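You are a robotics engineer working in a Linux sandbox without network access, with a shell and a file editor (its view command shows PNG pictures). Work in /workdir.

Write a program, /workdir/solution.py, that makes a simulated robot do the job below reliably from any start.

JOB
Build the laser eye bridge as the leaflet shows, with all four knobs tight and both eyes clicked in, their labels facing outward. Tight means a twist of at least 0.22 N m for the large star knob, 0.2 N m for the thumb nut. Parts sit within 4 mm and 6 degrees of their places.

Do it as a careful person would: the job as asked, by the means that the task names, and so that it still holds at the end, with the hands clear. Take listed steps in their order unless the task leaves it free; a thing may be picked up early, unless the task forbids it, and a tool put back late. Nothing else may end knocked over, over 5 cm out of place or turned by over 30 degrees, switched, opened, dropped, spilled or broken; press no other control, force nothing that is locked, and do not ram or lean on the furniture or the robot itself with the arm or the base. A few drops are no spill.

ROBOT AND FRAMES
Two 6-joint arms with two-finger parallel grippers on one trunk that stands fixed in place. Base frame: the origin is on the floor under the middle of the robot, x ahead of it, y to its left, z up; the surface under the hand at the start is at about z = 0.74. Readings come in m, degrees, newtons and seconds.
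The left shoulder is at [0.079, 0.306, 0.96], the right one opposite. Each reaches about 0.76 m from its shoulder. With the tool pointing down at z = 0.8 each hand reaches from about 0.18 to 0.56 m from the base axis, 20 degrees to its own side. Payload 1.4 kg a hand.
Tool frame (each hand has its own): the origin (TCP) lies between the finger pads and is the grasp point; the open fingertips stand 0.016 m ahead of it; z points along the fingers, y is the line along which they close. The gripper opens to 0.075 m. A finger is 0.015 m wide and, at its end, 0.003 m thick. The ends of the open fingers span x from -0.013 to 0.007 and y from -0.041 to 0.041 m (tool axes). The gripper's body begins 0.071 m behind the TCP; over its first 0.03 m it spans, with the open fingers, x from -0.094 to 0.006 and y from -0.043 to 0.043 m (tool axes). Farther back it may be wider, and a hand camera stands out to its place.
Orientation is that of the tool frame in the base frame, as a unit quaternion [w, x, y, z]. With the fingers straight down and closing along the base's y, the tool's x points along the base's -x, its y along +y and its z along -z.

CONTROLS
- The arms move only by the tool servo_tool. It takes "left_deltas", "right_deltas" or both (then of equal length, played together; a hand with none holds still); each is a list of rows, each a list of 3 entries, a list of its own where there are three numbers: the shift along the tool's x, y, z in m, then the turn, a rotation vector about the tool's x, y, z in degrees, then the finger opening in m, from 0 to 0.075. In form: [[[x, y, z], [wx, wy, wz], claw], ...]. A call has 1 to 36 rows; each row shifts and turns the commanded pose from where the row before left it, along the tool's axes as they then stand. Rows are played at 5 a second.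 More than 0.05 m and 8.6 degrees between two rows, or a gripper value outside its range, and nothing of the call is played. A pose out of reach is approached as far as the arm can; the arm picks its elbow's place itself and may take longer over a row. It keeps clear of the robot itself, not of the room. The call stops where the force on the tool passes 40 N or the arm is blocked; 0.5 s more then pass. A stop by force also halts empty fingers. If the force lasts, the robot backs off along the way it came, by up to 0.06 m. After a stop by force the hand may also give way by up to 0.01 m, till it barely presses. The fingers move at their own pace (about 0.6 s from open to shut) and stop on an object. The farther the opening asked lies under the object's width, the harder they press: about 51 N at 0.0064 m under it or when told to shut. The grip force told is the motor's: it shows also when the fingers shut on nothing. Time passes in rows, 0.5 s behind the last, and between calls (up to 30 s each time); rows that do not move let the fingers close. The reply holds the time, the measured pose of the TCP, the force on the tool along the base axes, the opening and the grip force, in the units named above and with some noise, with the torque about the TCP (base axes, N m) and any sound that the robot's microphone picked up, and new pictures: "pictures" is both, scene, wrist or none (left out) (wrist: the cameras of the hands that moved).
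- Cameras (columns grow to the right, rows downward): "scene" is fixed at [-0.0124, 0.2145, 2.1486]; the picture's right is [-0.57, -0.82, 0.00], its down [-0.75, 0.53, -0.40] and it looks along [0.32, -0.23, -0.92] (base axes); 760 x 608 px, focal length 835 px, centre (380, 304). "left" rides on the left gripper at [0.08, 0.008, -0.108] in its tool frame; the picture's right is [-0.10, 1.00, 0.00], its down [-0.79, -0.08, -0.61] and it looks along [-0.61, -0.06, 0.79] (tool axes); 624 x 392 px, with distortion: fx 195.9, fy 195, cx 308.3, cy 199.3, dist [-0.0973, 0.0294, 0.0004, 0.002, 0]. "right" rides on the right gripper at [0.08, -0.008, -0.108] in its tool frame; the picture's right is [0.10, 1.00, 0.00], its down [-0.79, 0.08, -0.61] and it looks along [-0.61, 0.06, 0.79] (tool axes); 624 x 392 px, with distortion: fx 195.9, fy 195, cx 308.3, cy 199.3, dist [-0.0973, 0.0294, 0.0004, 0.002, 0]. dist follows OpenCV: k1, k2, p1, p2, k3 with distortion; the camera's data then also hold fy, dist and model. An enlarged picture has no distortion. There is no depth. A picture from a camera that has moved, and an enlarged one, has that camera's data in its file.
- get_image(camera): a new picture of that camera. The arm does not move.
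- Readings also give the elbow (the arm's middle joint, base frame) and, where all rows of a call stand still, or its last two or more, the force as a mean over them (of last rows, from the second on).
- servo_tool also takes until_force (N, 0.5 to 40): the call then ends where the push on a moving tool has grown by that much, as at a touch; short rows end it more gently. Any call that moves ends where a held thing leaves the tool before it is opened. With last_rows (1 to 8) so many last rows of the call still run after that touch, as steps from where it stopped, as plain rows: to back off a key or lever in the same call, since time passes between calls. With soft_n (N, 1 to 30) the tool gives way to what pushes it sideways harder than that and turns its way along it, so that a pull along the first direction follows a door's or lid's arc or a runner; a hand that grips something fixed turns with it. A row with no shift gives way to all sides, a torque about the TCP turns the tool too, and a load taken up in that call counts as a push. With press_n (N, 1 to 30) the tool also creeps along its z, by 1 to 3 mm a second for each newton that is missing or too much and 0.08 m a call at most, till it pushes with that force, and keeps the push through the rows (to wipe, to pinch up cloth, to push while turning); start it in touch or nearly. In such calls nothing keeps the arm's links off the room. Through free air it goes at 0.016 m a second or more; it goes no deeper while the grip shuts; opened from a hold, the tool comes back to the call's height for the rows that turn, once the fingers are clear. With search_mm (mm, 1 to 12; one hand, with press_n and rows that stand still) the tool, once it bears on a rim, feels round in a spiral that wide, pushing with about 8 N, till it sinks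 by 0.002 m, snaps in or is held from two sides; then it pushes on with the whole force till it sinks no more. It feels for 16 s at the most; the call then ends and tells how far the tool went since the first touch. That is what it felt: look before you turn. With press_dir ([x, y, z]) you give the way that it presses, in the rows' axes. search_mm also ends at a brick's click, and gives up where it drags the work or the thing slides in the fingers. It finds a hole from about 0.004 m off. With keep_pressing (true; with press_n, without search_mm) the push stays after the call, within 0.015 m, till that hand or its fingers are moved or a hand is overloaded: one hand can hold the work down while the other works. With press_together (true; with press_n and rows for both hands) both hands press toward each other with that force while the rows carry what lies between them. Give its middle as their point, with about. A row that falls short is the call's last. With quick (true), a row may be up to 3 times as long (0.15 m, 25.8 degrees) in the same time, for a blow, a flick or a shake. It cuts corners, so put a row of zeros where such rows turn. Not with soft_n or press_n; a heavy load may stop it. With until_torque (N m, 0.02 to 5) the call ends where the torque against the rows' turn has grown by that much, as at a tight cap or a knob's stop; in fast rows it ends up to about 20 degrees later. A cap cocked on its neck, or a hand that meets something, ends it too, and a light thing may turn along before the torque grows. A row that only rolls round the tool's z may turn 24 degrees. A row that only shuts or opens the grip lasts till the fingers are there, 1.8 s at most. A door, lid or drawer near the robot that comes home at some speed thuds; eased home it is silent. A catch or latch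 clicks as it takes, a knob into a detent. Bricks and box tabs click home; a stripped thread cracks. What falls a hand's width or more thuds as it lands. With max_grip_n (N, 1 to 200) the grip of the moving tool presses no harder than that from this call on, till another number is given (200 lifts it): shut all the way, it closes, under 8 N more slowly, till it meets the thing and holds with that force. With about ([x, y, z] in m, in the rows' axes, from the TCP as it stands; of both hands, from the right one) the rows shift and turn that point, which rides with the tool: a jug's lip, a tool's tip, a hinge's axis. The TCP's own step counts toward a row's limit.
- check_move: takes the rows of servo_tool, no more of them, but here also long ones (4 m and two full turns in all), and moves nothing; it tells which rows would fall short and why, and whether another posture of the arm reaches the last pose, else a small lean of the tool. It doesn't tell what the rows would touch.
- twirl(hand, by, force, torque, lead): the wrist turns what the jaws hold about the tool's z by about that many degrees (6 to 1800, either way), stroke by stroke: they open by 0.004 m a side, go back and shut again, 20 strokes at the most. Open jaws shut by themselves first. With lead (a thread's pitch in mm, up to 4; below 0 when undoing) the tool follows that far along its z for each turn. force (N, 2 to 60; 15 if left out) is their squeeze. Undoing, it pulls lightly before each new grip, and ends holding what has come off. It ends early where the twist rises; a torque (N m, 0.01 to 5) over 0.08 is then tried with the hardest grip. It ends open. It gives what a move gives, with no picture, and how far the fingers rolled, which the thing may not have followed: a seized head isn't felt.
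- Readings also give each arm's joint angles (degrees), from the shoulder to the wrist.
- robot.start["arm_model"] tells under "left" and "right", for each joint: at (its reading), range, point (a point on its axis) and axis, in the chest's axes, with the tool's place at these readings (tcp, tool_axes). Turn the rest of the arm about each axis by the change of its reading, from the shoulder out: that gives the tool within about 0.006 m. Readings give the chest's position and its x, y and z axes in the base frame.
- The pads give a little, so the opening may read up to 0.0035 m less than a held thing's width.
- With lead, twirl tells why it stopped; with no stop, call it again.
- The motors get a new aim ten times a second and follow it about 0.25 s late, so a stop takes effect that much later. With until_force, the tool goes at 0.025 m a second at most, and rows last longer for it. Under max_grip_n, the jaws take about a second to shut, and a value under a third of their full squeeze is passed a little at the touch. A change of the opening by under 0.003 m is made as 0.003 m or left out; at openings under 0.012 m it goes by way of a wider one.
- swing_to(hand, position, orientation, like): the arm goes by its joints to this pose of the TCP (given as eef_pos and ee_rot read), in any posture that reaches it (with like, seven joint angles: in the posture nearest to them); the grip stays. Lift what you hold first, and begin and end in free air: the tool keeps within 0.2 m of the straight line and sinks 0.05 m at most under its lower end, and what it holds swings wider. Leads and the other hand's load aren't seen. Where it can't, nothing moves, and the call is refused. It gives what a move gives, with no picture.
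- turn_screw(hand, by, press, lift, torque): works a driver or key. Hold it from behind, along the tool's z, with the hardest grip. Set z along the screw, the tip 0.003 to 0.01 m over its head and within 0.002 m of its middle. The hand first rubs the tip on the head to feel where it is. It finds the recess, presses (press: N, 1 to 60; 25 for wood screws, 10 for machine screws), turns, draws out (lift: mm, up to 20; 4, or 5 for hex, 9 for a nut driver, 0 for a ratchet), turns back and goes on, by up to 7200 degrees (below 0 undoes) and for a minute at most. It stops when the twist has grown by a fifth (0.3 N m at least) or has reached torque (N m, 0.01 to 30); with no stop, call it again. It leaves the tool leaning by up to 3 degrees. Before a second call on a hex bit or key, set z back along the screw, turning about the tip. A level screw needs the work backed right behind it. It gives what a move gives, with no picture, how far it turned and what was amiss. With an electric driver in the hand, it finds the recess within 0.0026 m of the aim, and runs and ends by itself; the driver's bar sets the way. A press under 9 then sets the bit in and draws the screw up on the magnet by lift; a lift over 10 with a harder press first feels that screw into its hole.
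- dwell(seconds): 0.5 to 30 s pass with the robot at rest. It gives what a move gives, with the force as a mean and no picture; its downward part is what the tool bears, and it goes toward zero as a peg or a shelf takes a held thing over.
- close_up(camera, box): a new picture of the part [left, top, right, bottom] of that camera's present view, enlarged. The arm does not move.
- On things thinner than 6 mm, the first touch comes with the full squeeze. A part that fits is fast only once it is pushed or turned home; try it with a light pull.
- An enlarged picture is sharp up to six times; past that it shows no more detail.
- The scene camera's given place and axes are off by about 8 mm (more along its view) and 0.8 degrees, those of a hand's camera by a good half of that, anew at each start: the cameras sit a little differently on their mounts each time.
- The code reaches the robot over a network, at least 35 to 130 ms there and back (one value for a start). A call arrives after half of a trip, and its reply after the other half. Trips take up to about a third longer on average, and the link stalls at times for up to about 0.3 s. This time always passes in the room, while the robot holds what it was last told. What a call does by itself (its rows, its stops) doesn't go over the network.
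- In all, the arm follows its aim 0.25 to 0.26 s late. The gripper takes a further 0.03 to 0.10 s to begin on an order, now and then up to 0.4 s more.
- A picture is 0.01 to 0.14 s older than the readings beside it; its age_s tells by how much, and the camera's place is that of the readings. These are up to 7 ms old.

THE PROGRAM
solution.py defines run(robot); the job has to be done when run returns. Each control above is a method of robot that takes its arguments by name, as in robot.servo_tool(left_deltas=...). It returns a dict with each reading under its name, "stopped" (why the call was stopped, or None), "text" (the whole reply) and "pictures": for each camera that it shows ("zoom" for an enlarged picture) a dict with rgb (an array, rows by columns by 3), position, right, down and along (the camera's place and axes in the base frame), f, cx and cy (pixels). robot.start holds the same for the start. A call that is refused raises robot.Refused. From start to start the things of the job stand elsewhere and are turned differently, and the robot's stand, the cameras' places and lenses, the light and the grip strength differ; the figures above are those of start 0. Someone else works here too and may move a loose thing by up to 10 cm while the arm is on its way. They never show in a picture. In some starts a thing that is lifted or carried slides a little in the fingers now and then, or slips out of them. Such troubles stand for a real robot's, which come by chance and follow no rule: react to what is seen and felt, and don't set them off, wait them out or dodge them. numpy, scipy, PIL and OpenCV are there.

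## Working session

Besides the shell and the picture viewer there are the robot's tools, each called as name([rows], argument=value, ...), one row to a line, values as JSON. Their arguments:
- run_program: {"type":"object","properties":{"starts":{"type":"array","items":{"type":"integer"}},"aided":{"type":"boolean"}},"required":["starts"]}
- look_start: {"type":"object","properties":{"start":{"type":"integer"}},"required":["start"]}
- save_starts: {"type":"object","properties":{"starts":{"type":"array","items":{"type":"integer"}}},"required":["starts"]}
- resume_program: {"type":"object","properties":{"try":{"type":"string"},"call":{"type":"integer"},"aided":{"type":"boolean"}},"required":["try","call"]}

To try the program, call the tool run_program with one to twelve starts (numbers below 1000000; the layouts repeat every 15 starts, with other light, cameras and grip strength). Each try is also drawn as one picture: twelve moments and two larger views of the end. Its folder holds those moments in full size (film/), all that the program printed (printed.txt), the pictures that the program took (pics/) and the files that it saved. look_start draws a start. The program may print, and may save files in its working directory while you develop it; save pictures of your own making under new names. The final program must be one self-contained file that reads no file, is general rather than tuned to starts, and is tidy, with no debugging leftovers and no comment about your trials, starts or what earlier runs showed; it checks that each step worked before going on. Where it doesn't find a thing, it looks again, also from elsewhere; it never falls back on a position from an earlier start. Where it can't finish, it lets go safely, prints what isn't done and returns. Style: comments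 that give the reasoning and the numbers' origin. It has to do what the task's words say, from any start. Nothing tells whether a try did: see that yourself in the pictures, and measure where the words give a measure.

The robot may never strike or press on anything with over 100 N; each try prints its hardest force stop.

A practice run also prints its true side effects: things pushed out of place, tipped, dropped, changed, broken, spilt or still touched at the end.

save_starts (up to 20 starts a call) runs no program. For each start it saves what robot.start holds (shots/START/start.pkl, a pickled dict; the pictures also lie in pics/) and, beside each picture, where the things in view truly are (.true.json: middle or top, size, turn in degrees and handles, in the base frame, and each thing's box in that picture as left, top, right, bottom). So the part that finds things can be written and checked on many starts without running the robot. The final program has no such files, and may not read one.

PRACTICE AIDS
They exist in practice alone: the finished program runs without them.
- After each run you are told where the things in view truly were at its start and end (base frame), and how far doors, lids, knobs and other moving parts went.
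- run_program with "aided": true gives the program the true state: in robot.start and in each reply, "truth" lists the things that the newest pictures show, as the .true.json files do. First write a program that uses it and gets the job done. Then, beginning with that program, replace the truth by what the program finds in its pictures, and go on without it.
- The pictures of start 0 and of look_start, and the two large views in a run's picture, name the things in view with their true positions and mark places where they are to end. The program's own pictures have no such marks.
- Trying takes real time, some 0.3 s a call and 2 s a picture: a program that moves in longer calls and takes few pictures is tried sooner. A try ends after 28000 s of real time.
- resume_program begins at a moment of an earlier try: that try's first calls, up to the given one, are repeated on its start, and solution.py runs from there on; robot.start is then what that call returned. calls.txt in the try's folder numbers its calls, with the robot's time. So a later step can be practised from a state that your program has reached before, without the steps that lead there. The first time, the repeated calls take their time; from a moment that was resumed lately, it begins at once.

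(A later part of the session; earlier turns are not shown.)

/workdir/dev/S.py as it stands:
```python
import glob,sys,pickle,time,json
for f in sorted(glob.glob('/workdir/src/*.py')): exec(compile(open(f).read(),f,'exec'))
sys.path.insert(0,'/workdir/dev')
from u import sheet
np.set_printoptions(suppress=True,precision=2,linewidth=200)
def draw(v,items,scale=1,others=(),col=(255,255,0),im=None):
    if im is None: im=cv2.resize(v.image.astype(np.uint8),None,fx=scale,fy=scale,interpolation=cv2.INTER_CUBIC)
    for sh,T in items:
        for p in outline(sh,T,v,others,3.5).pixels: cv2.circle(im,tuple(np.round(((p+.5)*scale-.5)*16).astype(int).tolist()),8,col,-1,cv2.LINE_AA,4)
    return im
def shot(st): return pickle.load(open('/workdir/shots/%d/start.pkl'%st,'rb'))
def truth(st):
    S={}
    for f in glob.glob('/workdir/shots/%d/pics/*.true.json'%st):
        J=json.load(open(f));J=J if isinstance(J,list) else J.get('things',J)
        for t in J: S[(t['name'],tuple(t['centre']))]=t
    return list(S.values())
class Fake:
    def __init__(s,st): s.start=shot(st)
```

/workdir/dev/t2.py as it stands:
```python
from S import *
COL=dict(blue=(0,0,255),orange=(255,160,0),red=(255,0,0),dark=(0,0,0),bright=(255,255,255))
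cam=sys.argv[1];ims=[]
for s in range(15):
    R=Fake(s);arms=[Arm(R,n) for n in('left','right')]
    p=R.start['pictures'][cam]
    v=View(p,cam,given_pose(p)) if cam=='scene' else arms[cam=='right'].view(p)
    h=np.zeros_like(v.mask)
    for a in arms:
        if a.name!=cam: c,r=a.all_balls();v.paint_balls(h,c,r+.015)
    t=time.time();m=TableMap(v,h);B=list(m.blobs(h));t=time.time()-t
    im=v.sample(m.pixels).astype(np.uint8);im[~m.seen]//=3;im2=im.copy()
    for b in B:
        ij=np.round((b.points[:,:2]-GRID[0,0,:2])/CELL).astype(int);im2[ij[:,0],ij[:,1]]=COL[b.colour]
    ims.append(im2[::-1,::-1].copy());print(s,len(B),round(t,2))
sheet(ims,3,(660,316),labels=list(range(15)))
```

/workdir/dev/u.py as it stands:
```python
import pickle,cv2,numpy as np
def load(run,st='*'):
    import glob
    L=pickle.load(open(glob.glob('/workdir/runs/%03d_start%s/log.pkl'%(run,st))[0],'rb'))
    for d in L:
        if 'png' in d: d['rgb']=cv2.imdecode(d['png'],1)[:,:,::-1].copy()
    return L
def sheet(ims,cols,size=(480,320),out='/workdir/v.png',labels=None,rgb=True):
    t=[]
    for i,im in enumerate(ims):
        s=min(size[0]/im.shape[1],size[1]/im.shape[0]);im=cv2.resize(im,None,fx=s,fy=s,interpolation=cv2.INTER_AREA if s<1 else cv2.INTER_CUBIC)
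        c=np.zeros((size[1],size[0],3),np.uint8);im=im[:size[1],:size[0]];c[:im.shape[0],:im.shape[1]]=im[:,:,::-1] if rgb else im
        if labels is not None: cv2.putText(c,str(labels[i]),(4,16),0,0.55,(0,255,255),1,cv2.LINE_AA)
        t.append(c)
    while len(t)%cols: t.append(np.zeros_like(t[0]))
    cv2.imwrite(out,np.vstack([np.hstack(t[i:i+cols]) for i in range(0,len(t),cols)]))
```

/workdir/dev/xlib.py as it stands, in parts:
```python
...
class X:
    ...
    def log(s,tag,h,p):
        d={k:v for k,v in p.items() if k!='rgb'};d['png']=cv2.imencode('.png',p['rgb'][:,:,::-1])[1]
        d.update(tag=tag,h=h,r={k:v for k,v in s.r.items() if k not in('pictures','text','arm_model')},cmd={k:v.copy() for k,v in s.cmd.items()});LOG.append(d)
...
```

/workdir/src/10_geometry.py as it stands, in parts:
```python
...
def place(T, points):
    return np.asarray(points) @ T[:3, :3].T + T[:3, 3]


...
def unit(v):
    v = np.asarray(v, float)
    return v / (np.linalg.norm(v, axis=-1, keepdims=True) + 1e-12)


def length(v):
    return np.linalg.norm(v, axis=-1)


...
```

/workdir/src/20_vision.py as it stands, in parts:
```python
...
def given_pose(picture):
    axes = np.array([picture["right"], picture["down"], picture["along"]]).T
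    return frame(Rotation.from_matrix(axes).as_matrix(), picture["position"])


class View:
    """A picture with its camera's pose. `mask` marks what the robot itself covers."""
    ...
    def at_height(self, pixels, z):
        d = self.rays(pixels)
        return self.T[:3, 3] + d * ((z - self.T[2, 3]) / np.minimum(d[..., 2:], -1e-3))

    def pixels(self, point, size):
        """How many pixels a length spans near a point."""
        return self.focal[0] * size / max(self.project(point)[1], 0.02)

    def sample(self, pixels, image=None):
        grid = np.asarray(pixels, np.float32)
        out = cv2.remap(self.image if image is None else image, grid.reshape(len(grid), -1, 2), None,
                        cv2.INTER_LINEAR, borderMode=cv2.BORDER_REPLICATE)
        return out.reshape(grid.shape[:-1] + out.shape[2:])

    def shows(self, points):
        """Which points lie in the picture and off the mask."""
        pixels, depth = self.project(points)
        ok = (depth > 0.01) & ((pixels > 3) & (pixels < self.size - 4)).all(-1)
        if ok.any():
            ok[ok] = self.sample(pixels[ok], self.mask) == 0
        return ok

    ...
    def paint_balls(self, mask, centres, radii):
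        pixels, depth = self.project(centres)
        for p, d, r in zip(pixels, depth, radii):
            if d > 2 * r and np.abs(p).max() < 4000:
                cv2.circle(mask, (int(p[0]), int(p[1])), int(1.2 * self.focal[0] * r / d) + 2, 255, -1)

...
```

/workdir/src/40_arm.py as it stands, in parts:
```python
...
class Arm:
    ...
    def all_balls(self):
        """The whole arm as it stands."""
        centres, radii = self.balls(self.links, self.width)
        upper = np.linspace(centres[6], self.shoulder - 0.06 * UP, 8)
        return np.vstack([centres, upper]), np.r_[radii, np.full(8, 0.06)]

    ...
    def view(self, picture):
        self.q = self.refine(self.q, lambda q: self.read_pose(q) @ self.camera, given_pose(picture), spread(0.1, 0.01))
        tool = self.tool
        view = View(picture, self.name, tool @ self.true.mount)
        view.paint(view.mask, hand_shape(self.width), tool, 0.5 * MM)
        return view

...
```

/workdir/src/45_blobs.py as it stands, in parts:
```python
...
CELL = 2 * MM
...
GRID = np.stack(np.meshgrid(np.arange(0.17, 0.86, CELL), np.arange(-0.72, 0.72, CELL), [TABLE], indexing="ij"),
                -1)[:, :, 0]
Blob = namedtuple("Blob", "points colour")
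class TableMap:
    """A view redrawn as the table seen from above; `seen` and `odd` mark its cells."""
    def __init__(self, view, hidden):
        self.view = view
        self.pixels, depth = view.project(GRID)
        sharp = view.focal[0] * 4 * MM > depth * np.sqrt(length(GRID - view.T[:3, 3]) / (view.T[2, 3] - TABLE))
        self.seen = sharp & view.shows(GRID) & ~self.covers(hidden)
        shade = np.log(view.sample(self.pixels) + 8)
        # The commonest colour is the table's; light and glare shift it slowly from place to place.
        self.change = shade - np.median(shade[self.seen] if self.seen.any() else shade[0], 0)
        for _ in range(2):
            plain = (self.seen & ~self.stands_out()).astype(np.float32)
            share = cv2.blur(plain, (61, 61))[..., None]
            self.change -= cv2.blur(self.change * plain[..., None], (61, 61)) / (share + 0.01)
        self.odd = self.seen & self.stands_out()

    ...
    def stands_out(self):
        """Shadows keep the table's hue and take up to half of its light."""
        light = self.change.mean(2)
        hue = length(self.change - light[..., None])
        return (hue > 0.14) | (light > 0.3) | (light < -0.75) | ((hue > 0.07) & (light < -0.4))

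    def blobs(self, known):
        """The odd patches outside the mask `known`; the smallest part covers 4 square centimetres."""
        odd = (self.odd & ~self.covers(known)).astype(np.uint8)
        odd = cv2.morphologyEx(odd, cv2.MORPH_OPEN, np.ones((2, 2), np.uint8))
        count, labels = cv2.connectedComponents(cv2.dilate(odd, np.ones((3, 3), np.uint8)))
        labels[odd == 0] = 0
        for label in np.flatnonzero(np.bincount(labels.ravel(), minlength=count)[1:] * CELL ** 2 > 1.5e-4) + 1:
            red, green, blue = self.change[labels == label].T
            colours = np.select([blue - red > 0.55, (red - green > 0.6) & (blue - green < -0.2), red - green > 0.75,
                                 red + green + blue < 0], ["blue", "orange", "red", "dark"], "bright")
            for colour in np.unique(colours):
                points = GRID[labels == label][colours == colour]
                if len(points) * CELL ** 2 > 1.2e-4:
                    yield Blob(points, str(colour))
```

View /workdir/v.png

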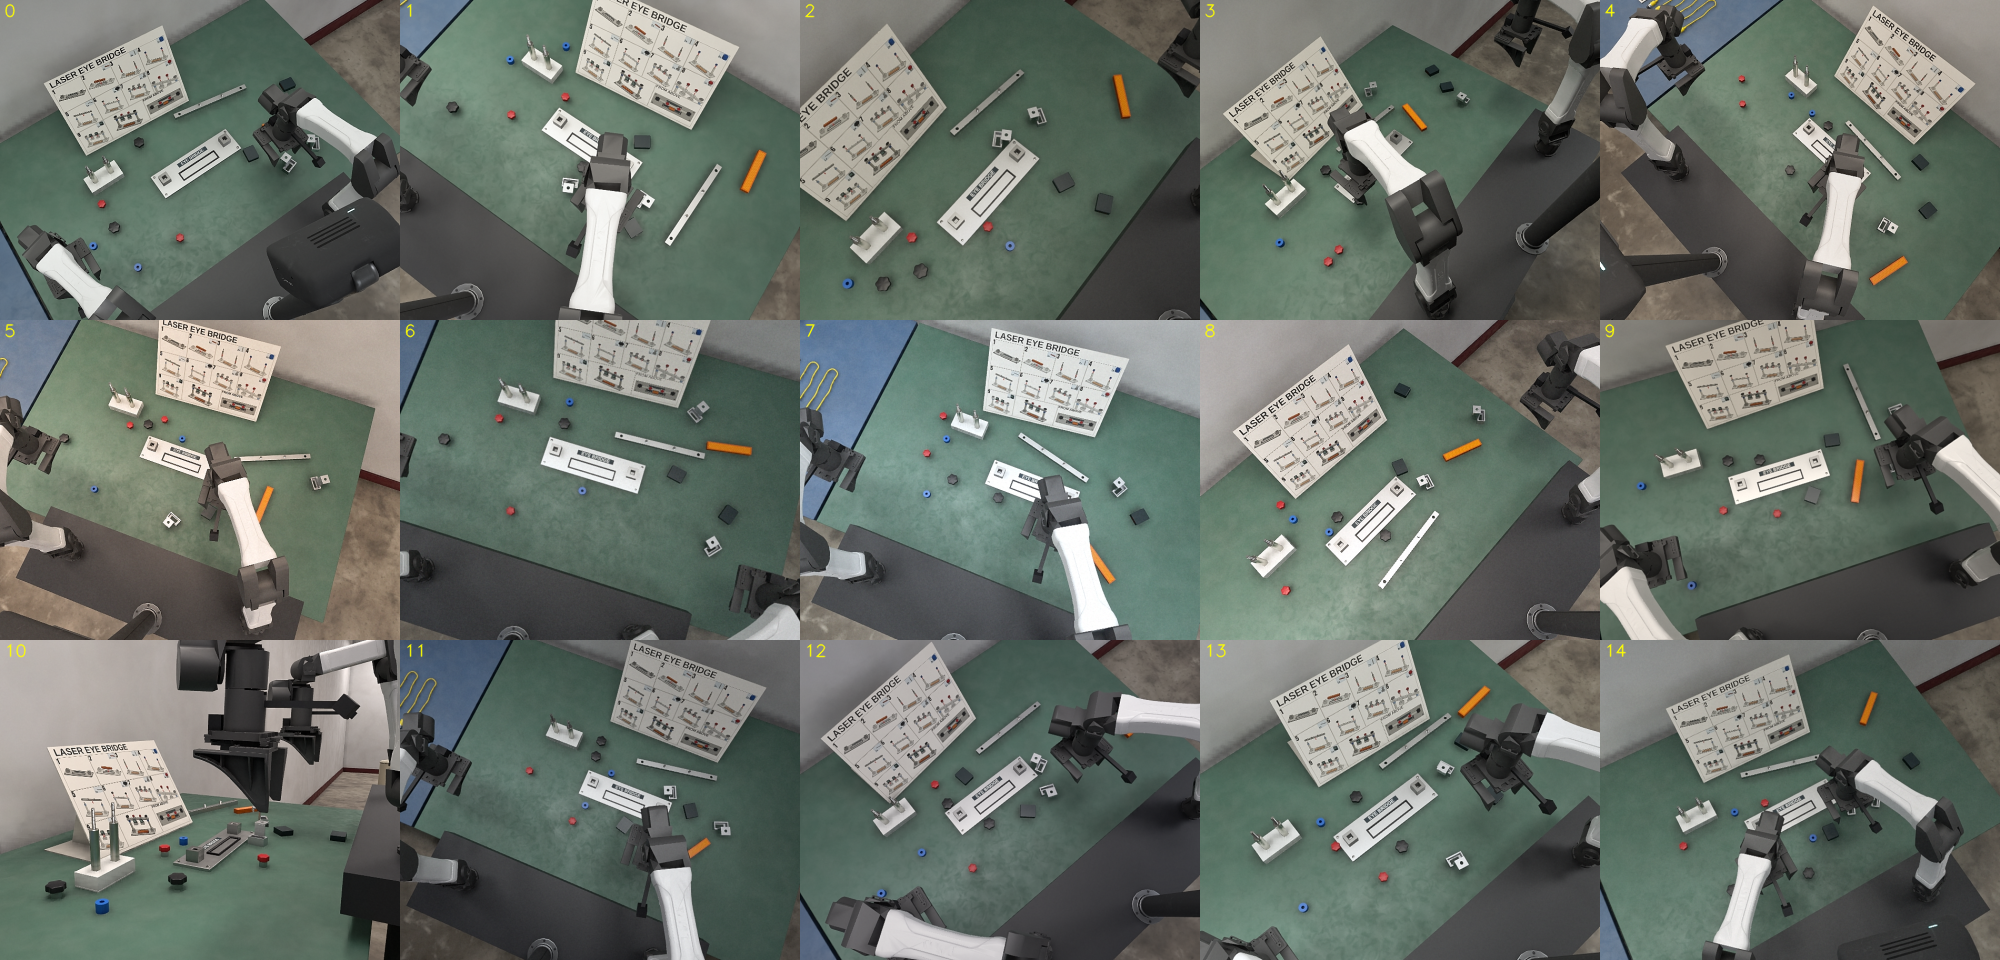

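```bash
cd /workdir; python3 - <<'E'
p='src/20_vision.py';s=open(p).read()
s=s.replace("""        if ok.any():
            ok[ok] = self.sample(pixels[ok], self.mask) == 0
        return ok""","""        u, v = pixels[ok].round().astype(int).T
        ok[ok] = self.mask[v, u] == 0
        return ok""")
open(p,'w').write(s)
E
cd dev; python3 t2.py scene
```

```text
0 24 0.17
1 27 0.13
2 27 0.11
3 24 0.14
4 36 0.13
5 26 0.1
6 28 0.11
7 26 0.11
8 32 0.11
9 22 0.1
10 33 0.11
11 28 0.15
12 22 0.11
13 25 0.11
14 24 0.14
```

View /workdir/v.png

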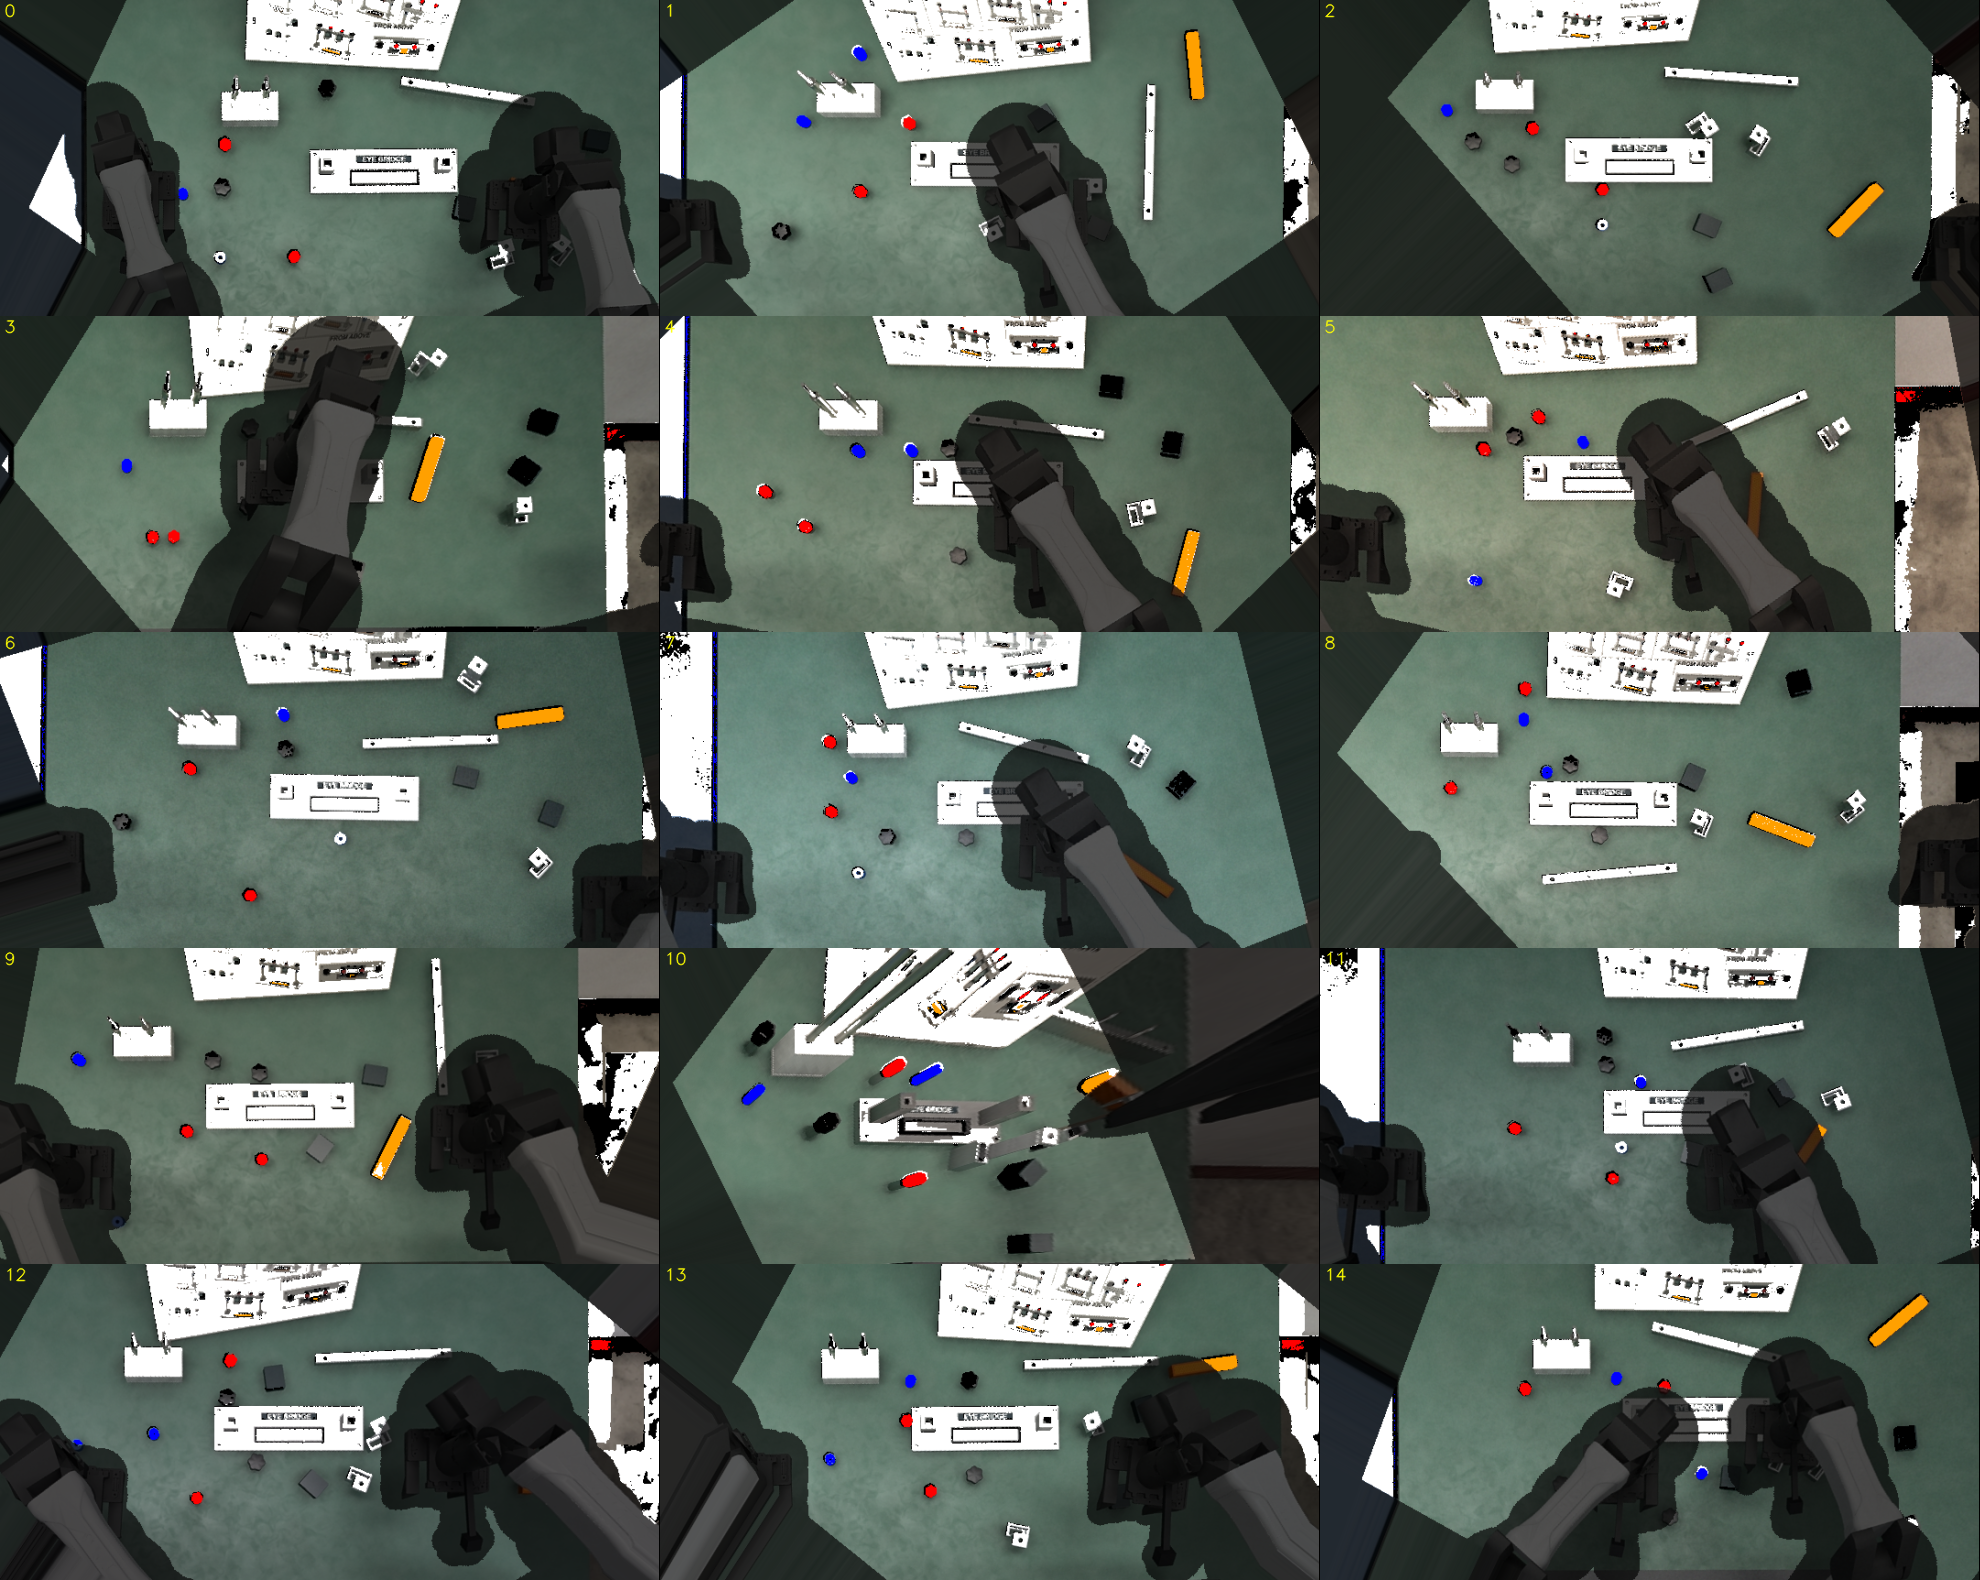

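```bash
cd /workdir; python3 - <<'E'
p='src/45_blobs.py';s=open(p).read()
s=s.replace("""        shade = np.log(view.sample(self.pixels) + 8)
        # The commonest colour is the table's; light and glare shift it slowly from place to place.
        self.change = shade - np.median(shade[self.seen] if self.seen.any() else shade[0], 0)
""","""        shade = np.log(cv2.GaussianBlur(view.sample(self.pixels), (0, 0), 0.8) + 8)
        # The commonest colour is the table's; light and glare shift it slowly from place to place.
        usual = np.median(shade[self.seen] if self.seen.any() else shade[0], 0)
        self.change, self.hue = shade - usual, unit(usual - usual.mean())
""")
s=s.replace("""        hue = length(self.change - light[..., None])
        return (hue > 0.14) | (light > 0.3) | (light < -0.75) | ((hue > 0.07) & (light < -0.4))""",
"""        paler, other = -self.change @ self.hue, length(self.change - light[..., None])
        return (paler > 0.055) | (other > 0.16) | (light > 0.3) | (light < -0.75)""")
s=s.replace("""[blue - red > 0.55, (red - green > 0.6) & (blue - green < -0.2), red - green > 0.75,
                                 red + green + blue < 0]""","""[blue - red > 0.3, (red - green > 0.5) & (blue - green < -0.1), red - green > 0.65,
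                                 red + green + blue < 0.3]""")
s=s.replace("""            for colour in np.unique(colours):
                points = GRID[labels == label][colours == colour]
                if len(points) * CELL ** 2 > 1.2e-4:
                    yield Blob(points, str(colour))
""","""            for colour in np.unique(colours):
                points = GRID[labels == label][colours == colour]
                if len(points) * CELL ** 2 > 1.2e-4:
                    yield Blob(points, str(colour))
""")
open(p,'w').write(s)
E
cd dev; python3 t2.py scene | tr '\n' ';'
```

```text
0 25 0.13;1 27 0.11;2 26 0.11;3 28 0.12;4 30 0.11;5 28 0.1;6 31 0.11;7 26 0.11;8 29 0.11;9 25 0.11;10 23 0.11;11 32 0.11;12 21 0.11;13 27 0.11;14 26 0.1;
```

View /workdir/v.png

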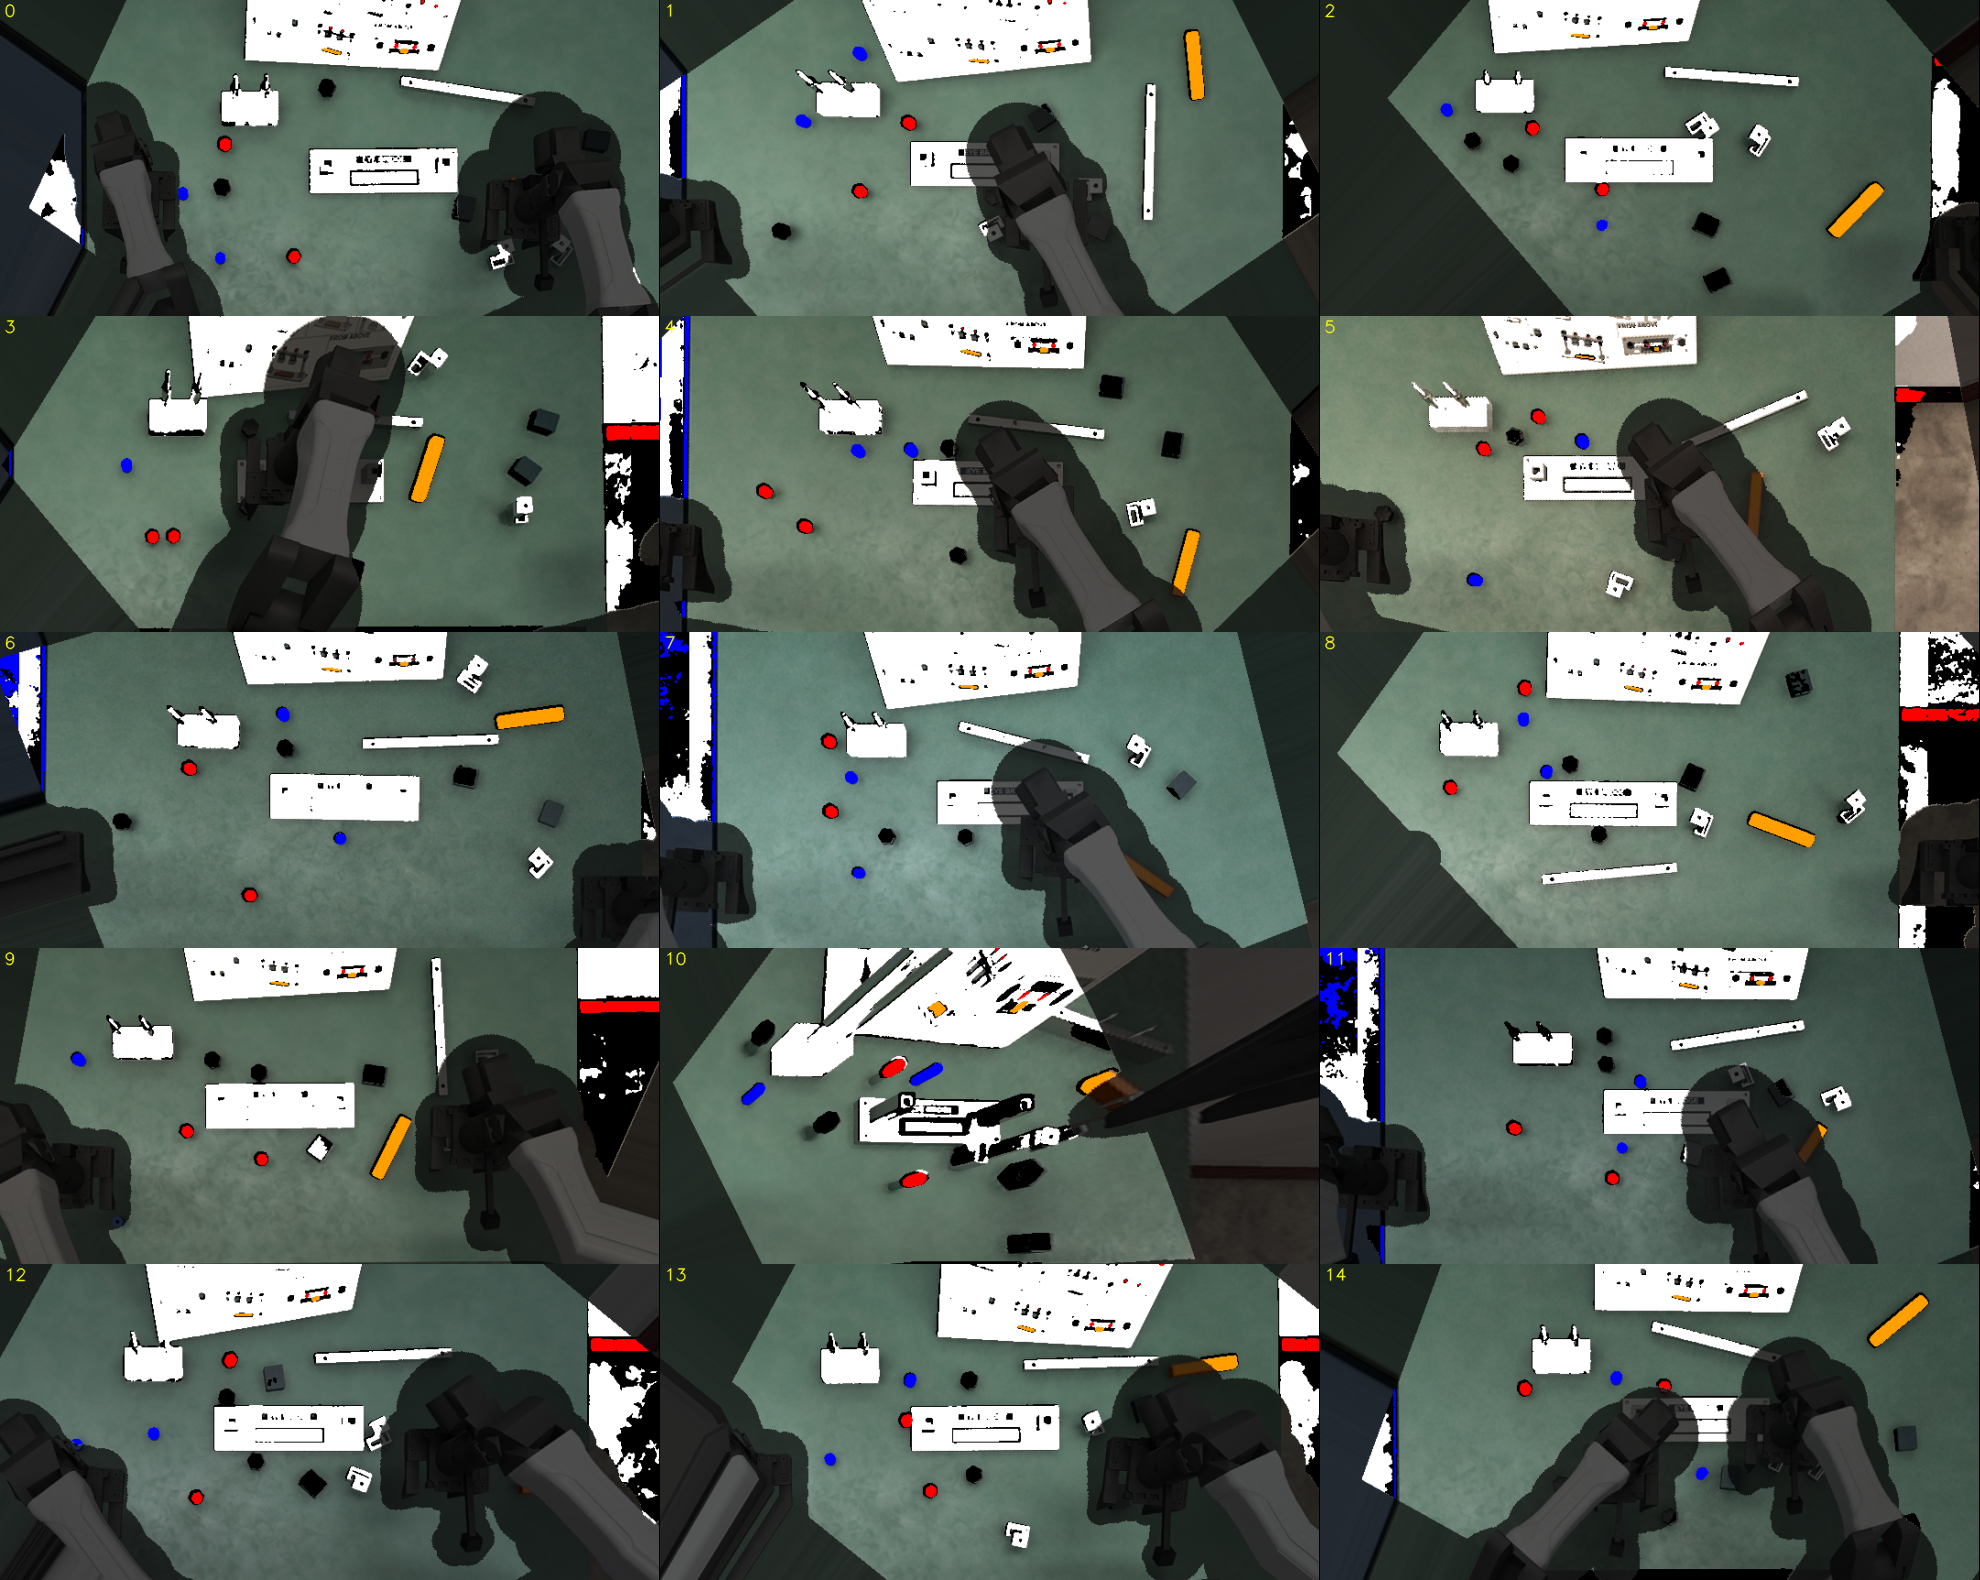

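```bash
cd /workdir; python3 - <<'E'
p='src/45_blobs.py';s=open(p).read()
s=s.replace("""        usual = np.median(shade[self.seen] if self.seen.any() else shade[0], 0)
        self.change, self.hue = shade - usual, unit(usual - usual.mean())
""","""        self.change = shade - np.median(shade[self.seen] if self.seen.any() else shade[0], 0)
""")
s=s.replace("""        paler, other = -self.change @ self.hue, length(self.change - light[..., None])
        return (paler > 0.055) | (other > 0.16) | (light > 0.3) | (light < -0.75)""",
"""        less_green, hue = self.change @ [0.5, -1, 0.5], length(self.change - light[..., None])
        return (less_green > np.where(light < -0.3, 0.045, 0.07)) | (hue > 0.16) | (light > 0.3) | (light < -0.75)""")
s=s.replace("red + green + blue < 0.3]","red + green + blue < 0.6]")
open(p,'w').write(s)
E
cd dev; cat > t3.py <<'E'
from S import *
KN={'cross bar':BAR,'bridge post':POST,'height spacer':SPACER,'sensor hanger':HANGER,'reflector strip':STRIP,'large star knob':STAR_KNOB,'thumb nut':THUMB_NUT,'laser eye':EYE}
for cam in('scene','left','right'):
  tot=0;miss=[];nb=0
  for s in range(15):
    R=Fake(s);arms=[Arm(R,n) for n in('left','right')]
    p=R.start['pictures'][cam]
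    v=View(p,cam,given_pose(p)) if cam=='scene' else arms[cam=='right'].view(p)
    h=np.zeros_like(v.mask)
    for a in arms:
        if a.name!=cam: c,r=a.all_balls();v.paint_balls(h,c,r+.015)
    m=TableMap(v,h);B=list(m.blobs(h));nb+=len(B)
    for t in json.load(open('/workdir/shots/%d/pics/000_%s.true.json'%(s,cam)))['things']:
        if 'box' not in t or t['name']=='bridge post': continue
        b=t['box'];c=v.at_height([(b[0]+b[2])/2,(b[1]+b[3])/2],TABLE)
        near=length(GRID-c)<.025
        if near.sum()<400 or not m.seen[near].all(): continue
        tot+=1;k=KN[t['name']]
        cols=[(bb.colour,int((length(bb.points-c)<.04).sum())) for bb in B if (length(bb.points-c)<.025).sum()>15]
        if k.colour not in [c for c,n in cols]: miss.append((s,k.name,cols,m.change[length(GRID-c)<.008].mean(0)))
  print(cam,tot,nb/15);[print('  ',x) for x in miss]
E
python3 t3.py
```

```text
scene 131 26.6
left 72 17.533333333333335
   (8, 'hanger', [('dark', 192)], array([ 0.05, -0.04,  0.  ], dtype=float32))
   (9, 'hanger', [('dark', 593)], array([ 0.17, -0.13, -0.11], dtype=float32))
right 113 20.2
```

```bash
cd /workdir/dev; grep -l fing m*.py; cat m11.py | head -50; cat m13.py | head -40; cat L.py
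```

```text
m6.py
from m7 import *
I=[]
go('spacer',spacer,0,range(63,72,2),[.31,.256,.74],['h','hd'],[0])
H=lambda tw=27.6,ty0=-13.2,ty1=13.2,h=58,tt=3,hd=9.4,lz=43,lt=3.5,wt=3.6,pw=46.8,py0=-35.4,py1=-9.6,ph=22,cw=42.9,cy0=-32.4,cy1=-12.6:hanger(**locals())
I+=go('hanger',H,0,range(135,144,2),[.32,-.342,.74],[k for k in defaults(hanger) if k!='h'],range(0,360,10))
I+=go('strip',strip,0,range(145,154,2),[.45,-.437,.74],['w','h'],range(0,180,6))
I+=go('eye',eye,0,range(155,162,2),[.414,-.272,.7485],['a','b','c'],range(0,180,10),frame(rx(90*D))@frame(p=[0,0,-.025]))[:1]
I+=go('bar',bar,8,[86,89,92,95,98,101,85,88,91,94,97,100],[.345,.086,.74],['l','w','h','hd','sx','sd','sh'],range(0,180,4))[:2]
I+=go('rack',rack,8,[50,53,56,59,62,65,74,77],[.63,.39,.74],['l','w','h'],[90])[:1]
I+=go('post',post,8,[50,53,56,59,49,55,61,73,79],[.63,.36,.746],['d','z1','c','sd','z0'],[90])[:2]
sheet(I,3,(624,392))
from m7 import *
L,Bp=cal(0);R0=frame(rx(90*D))@frame(p=[0,0,-.025]);I=[]
V=[cv(L[i]) for i in range(159,168,2)]
for b,c in((16,2),(17,2),(16,1.5),(17,1.5),(17,1)):
    sh=eye(40,b,50,c).done();out=[]
    for v in V:
        s=seek(sh,[frame(rz(a*D),[.3935,-.2675,.739+b/2e3])@R0 for a in(77,79,81)],v,20,2,level=True)
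        T,q,n,C=fit(sh,s[0][1],[v],[.002]*3+[.003,.003,.05],(4,3,2,1.5),axes=inv(R0));out+=[q,(T[2,3]*1e3-b/2)]
        if (b,c)==(16,2): I.append(draw(v,[(sh,T)],1)[::-1,::-1])
    print(b,c,np.array(out))
def board(w=420,h=297,t=30):
    s=Shape();t=t*D;V=np.array([[-w/2,0,0],[w/2,0,0],[w/2,h*np.sin(t),h*np.cos(t)],[-w/2,h*np.sin(t),h*np.cos(t)]]);s.mark(V,(0,-np.cos(t),np.sin(t)),tint=-DARK);return s
obs=[]
for st in(0,1,2,4,5,7,8,9,11,12,13,14):
    p=pickle.load(open('/workdir/shots/%d/start.pkl'%st,'rb'))['pictures']['scene'];v=View(p);best=[]
    for t in(35,40,45,50,55):
        sh=board(t=t).done();s=seek(sh,[frame(rz(a*D),[.72,0,.74]) for a in range(-98,-81,2)],v,80,3,level=True)
        T,q,n,C=fit(sh,s[0][1],[v],[.01,.01,.001,.03,.002,.05],(6,4,3,2,1.5));best.append((q,t,T))
    q,t,T=max(best,key=lambda e:e[0]);print(st,round(q,2),t,T[:3,3]*1e3,Rot.from_matrix(T[:3,:3]).as_euler('ZYX')/D)
    if st in(0,8,14,5): I.append(draw(v,[(board(t=t).done(),T)],1))
sheet(I,3,(624,392))
import sys,glob
sys.path.insert(0,'/workdir/dev')
from u import *
from kin import *
exec(open('/workdir/dev/vis.py').read())
np.set_printoptions(suppress=True,precision=2,linewidth=200)
def draw(v,items,scale=2,others=(),col=(255,255,0)):
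    im=cv2.resize(v.rgb,None,fx=scale,fy=scale,interpolation=cv2.INTER_CUBIC)
    for sh,T in items:
        o=outline(sh,T,v,others,step=2.5)
        for p in o['uv']: cv2.circle(im,tuple(np.round(((p+.5)*scale-.5)*16).astype(int).tolist()),10,col,-1,cv2.LINE_AA,4)
    return im
def bundle(build,par,free,obs,reach=(4,3,2,2,1.5),verbose=True,sig=None):
    """obs: list of [views,T] (T refined in place); par dict refined."""
    for L in reach:
        sh=build(**par).done();shs=[build(**{**par,k:par[k]+.01}).done() for k in free];n=len(free)
        H=np.eye(n)*1.;g=np.zeros(n);R=[]
        for ob in obs:
            views=ob[0];oth=ob[2] if len(ob)>2 else ()
            sg=ob[3] if len(ob)>3 else np.array([.02]*3+[.2]*3)
            T=ob[1]=fit(sh,ob[1],views,sg,(L,L),oth)[0];Js=[];rs=[];ws=[]
            for v in views:
                o=outline(sh,T,v,oth,step=3)
                if len(o['P'])<5: continue
                off,q=match(v,o,L);pr=lambda P,T=T:((v.project(apply(T,P))[0]-o['uv'])*o['n']).sum(1)
                J=[pr(s.A[o['k']]+(s.B-s.A)[o['k']]*o['t'][:,None])/.01 for s in shs]+[pr(o['P'],T@expm(1e-5*e))/1e-5 for e in np.eye(6)]
                Js.append(np.array(J).T);rs.append(off);ws.append(q*o['w']/(1+(off/(L/2.5))**2)**2);R.append(off[q>.3])
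            if not Js: continue
            J=np.vstack(Js);r=np.concatenate(rs);w=np.concatenate(ws);A=J.T@(J*w[:,None]);b=J.T@(w*r)
            A[n:,n:]+=np.diag(np.asarray(sg)**-2.);K=A[:n,n:]@np.linalg.inv(A[n:,n:]);H+=A[:n,:n]-K@A[n:,:n];g+=b[:n]-K@b[n:]
        d=np.linalg.solve(H,g)
        for k,a in zip(free,d): par[k]=round(float(par[k]+a),3)
    sd=np.sqrt(np.diag(np.linalg.inv(H)))*.4
    if verbose: print('med %.3f'%np.median(np.abs(np.concatenate(R))),' '.join('%s=%.2f(%.2f)'%(k,par[k],s) for k,s in zip(free,sd)))
def lsq(scene,par,free,sig,reach=(6,4,3,2,2,1.5)):
    """scene(par)-> list of (shape,T,view,others)"""
    p0=dict(par)
    for L in reach:
        S=scene(par);O=[outline(s,T,v,ot,3) for s,T,v,ot in S];ok=[len(o['P'])>3 for o in O]
        M=[match(x[2],o,L) for x,o,k in zip(S,O,ok) if k];off=np.concatenate([m[0] for m in M]);q=np.concatenate([m[1] for m in M])*np.concatenate([o['w'] for o,k in zip(O,ok) if k])
        J=[]
        for f in free:
            S2=scene({**par,f:par[f]+.01})
            J.append(np.concatenate([((v.project(apply(T,s.A[o['k']]+(s.B-s.A)[o['k']]*o['t'][:,None]))[0]-o['uv'])*o['n']).sum(1) for (s,T,v,_),o,k in zip(S2,O,ok) if k])/.01)
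        J=np.array(J).T;sg=np.array([sig(f) for f in free]);x=np.array([par[f]-p0[f] for f in free]);d=0*x
        for c in(L,L/2,L/3):
            w=q/(1+((off-J@d)/c)**2)**2;H=J.T@(J*w[:,None])+np.diag(sg**-2.)*(1 if L<3 else 4);d=np.linalg.solve(H,J.T@(w*off)-x/sg**2)
        for f,a in zip(free,d): par[f]+=a
    sd=np.sqrt(np.diag(np.linalg.inv(H)))*.4
    print('med %.3f'%np.median(np.abs(off[q>.3])),' '.join('%s=%.2f(%.2f)'%(k,par[k],s) for k,s in zip(free,sd)))
def cal(st):
    L,Bp=pickle.load(open('cal_%d.pkl'%st,'rb'))
    for d in L:
        if 'png' in d: d['rgb']=cv2.imdecode(d['png'],1)[:,:,::-1].copy()
    return L,Bp
def cv(d):
    v=View(d)
    if 'mount' in d: v.T=d['tool']@d['mount']
    return v
```

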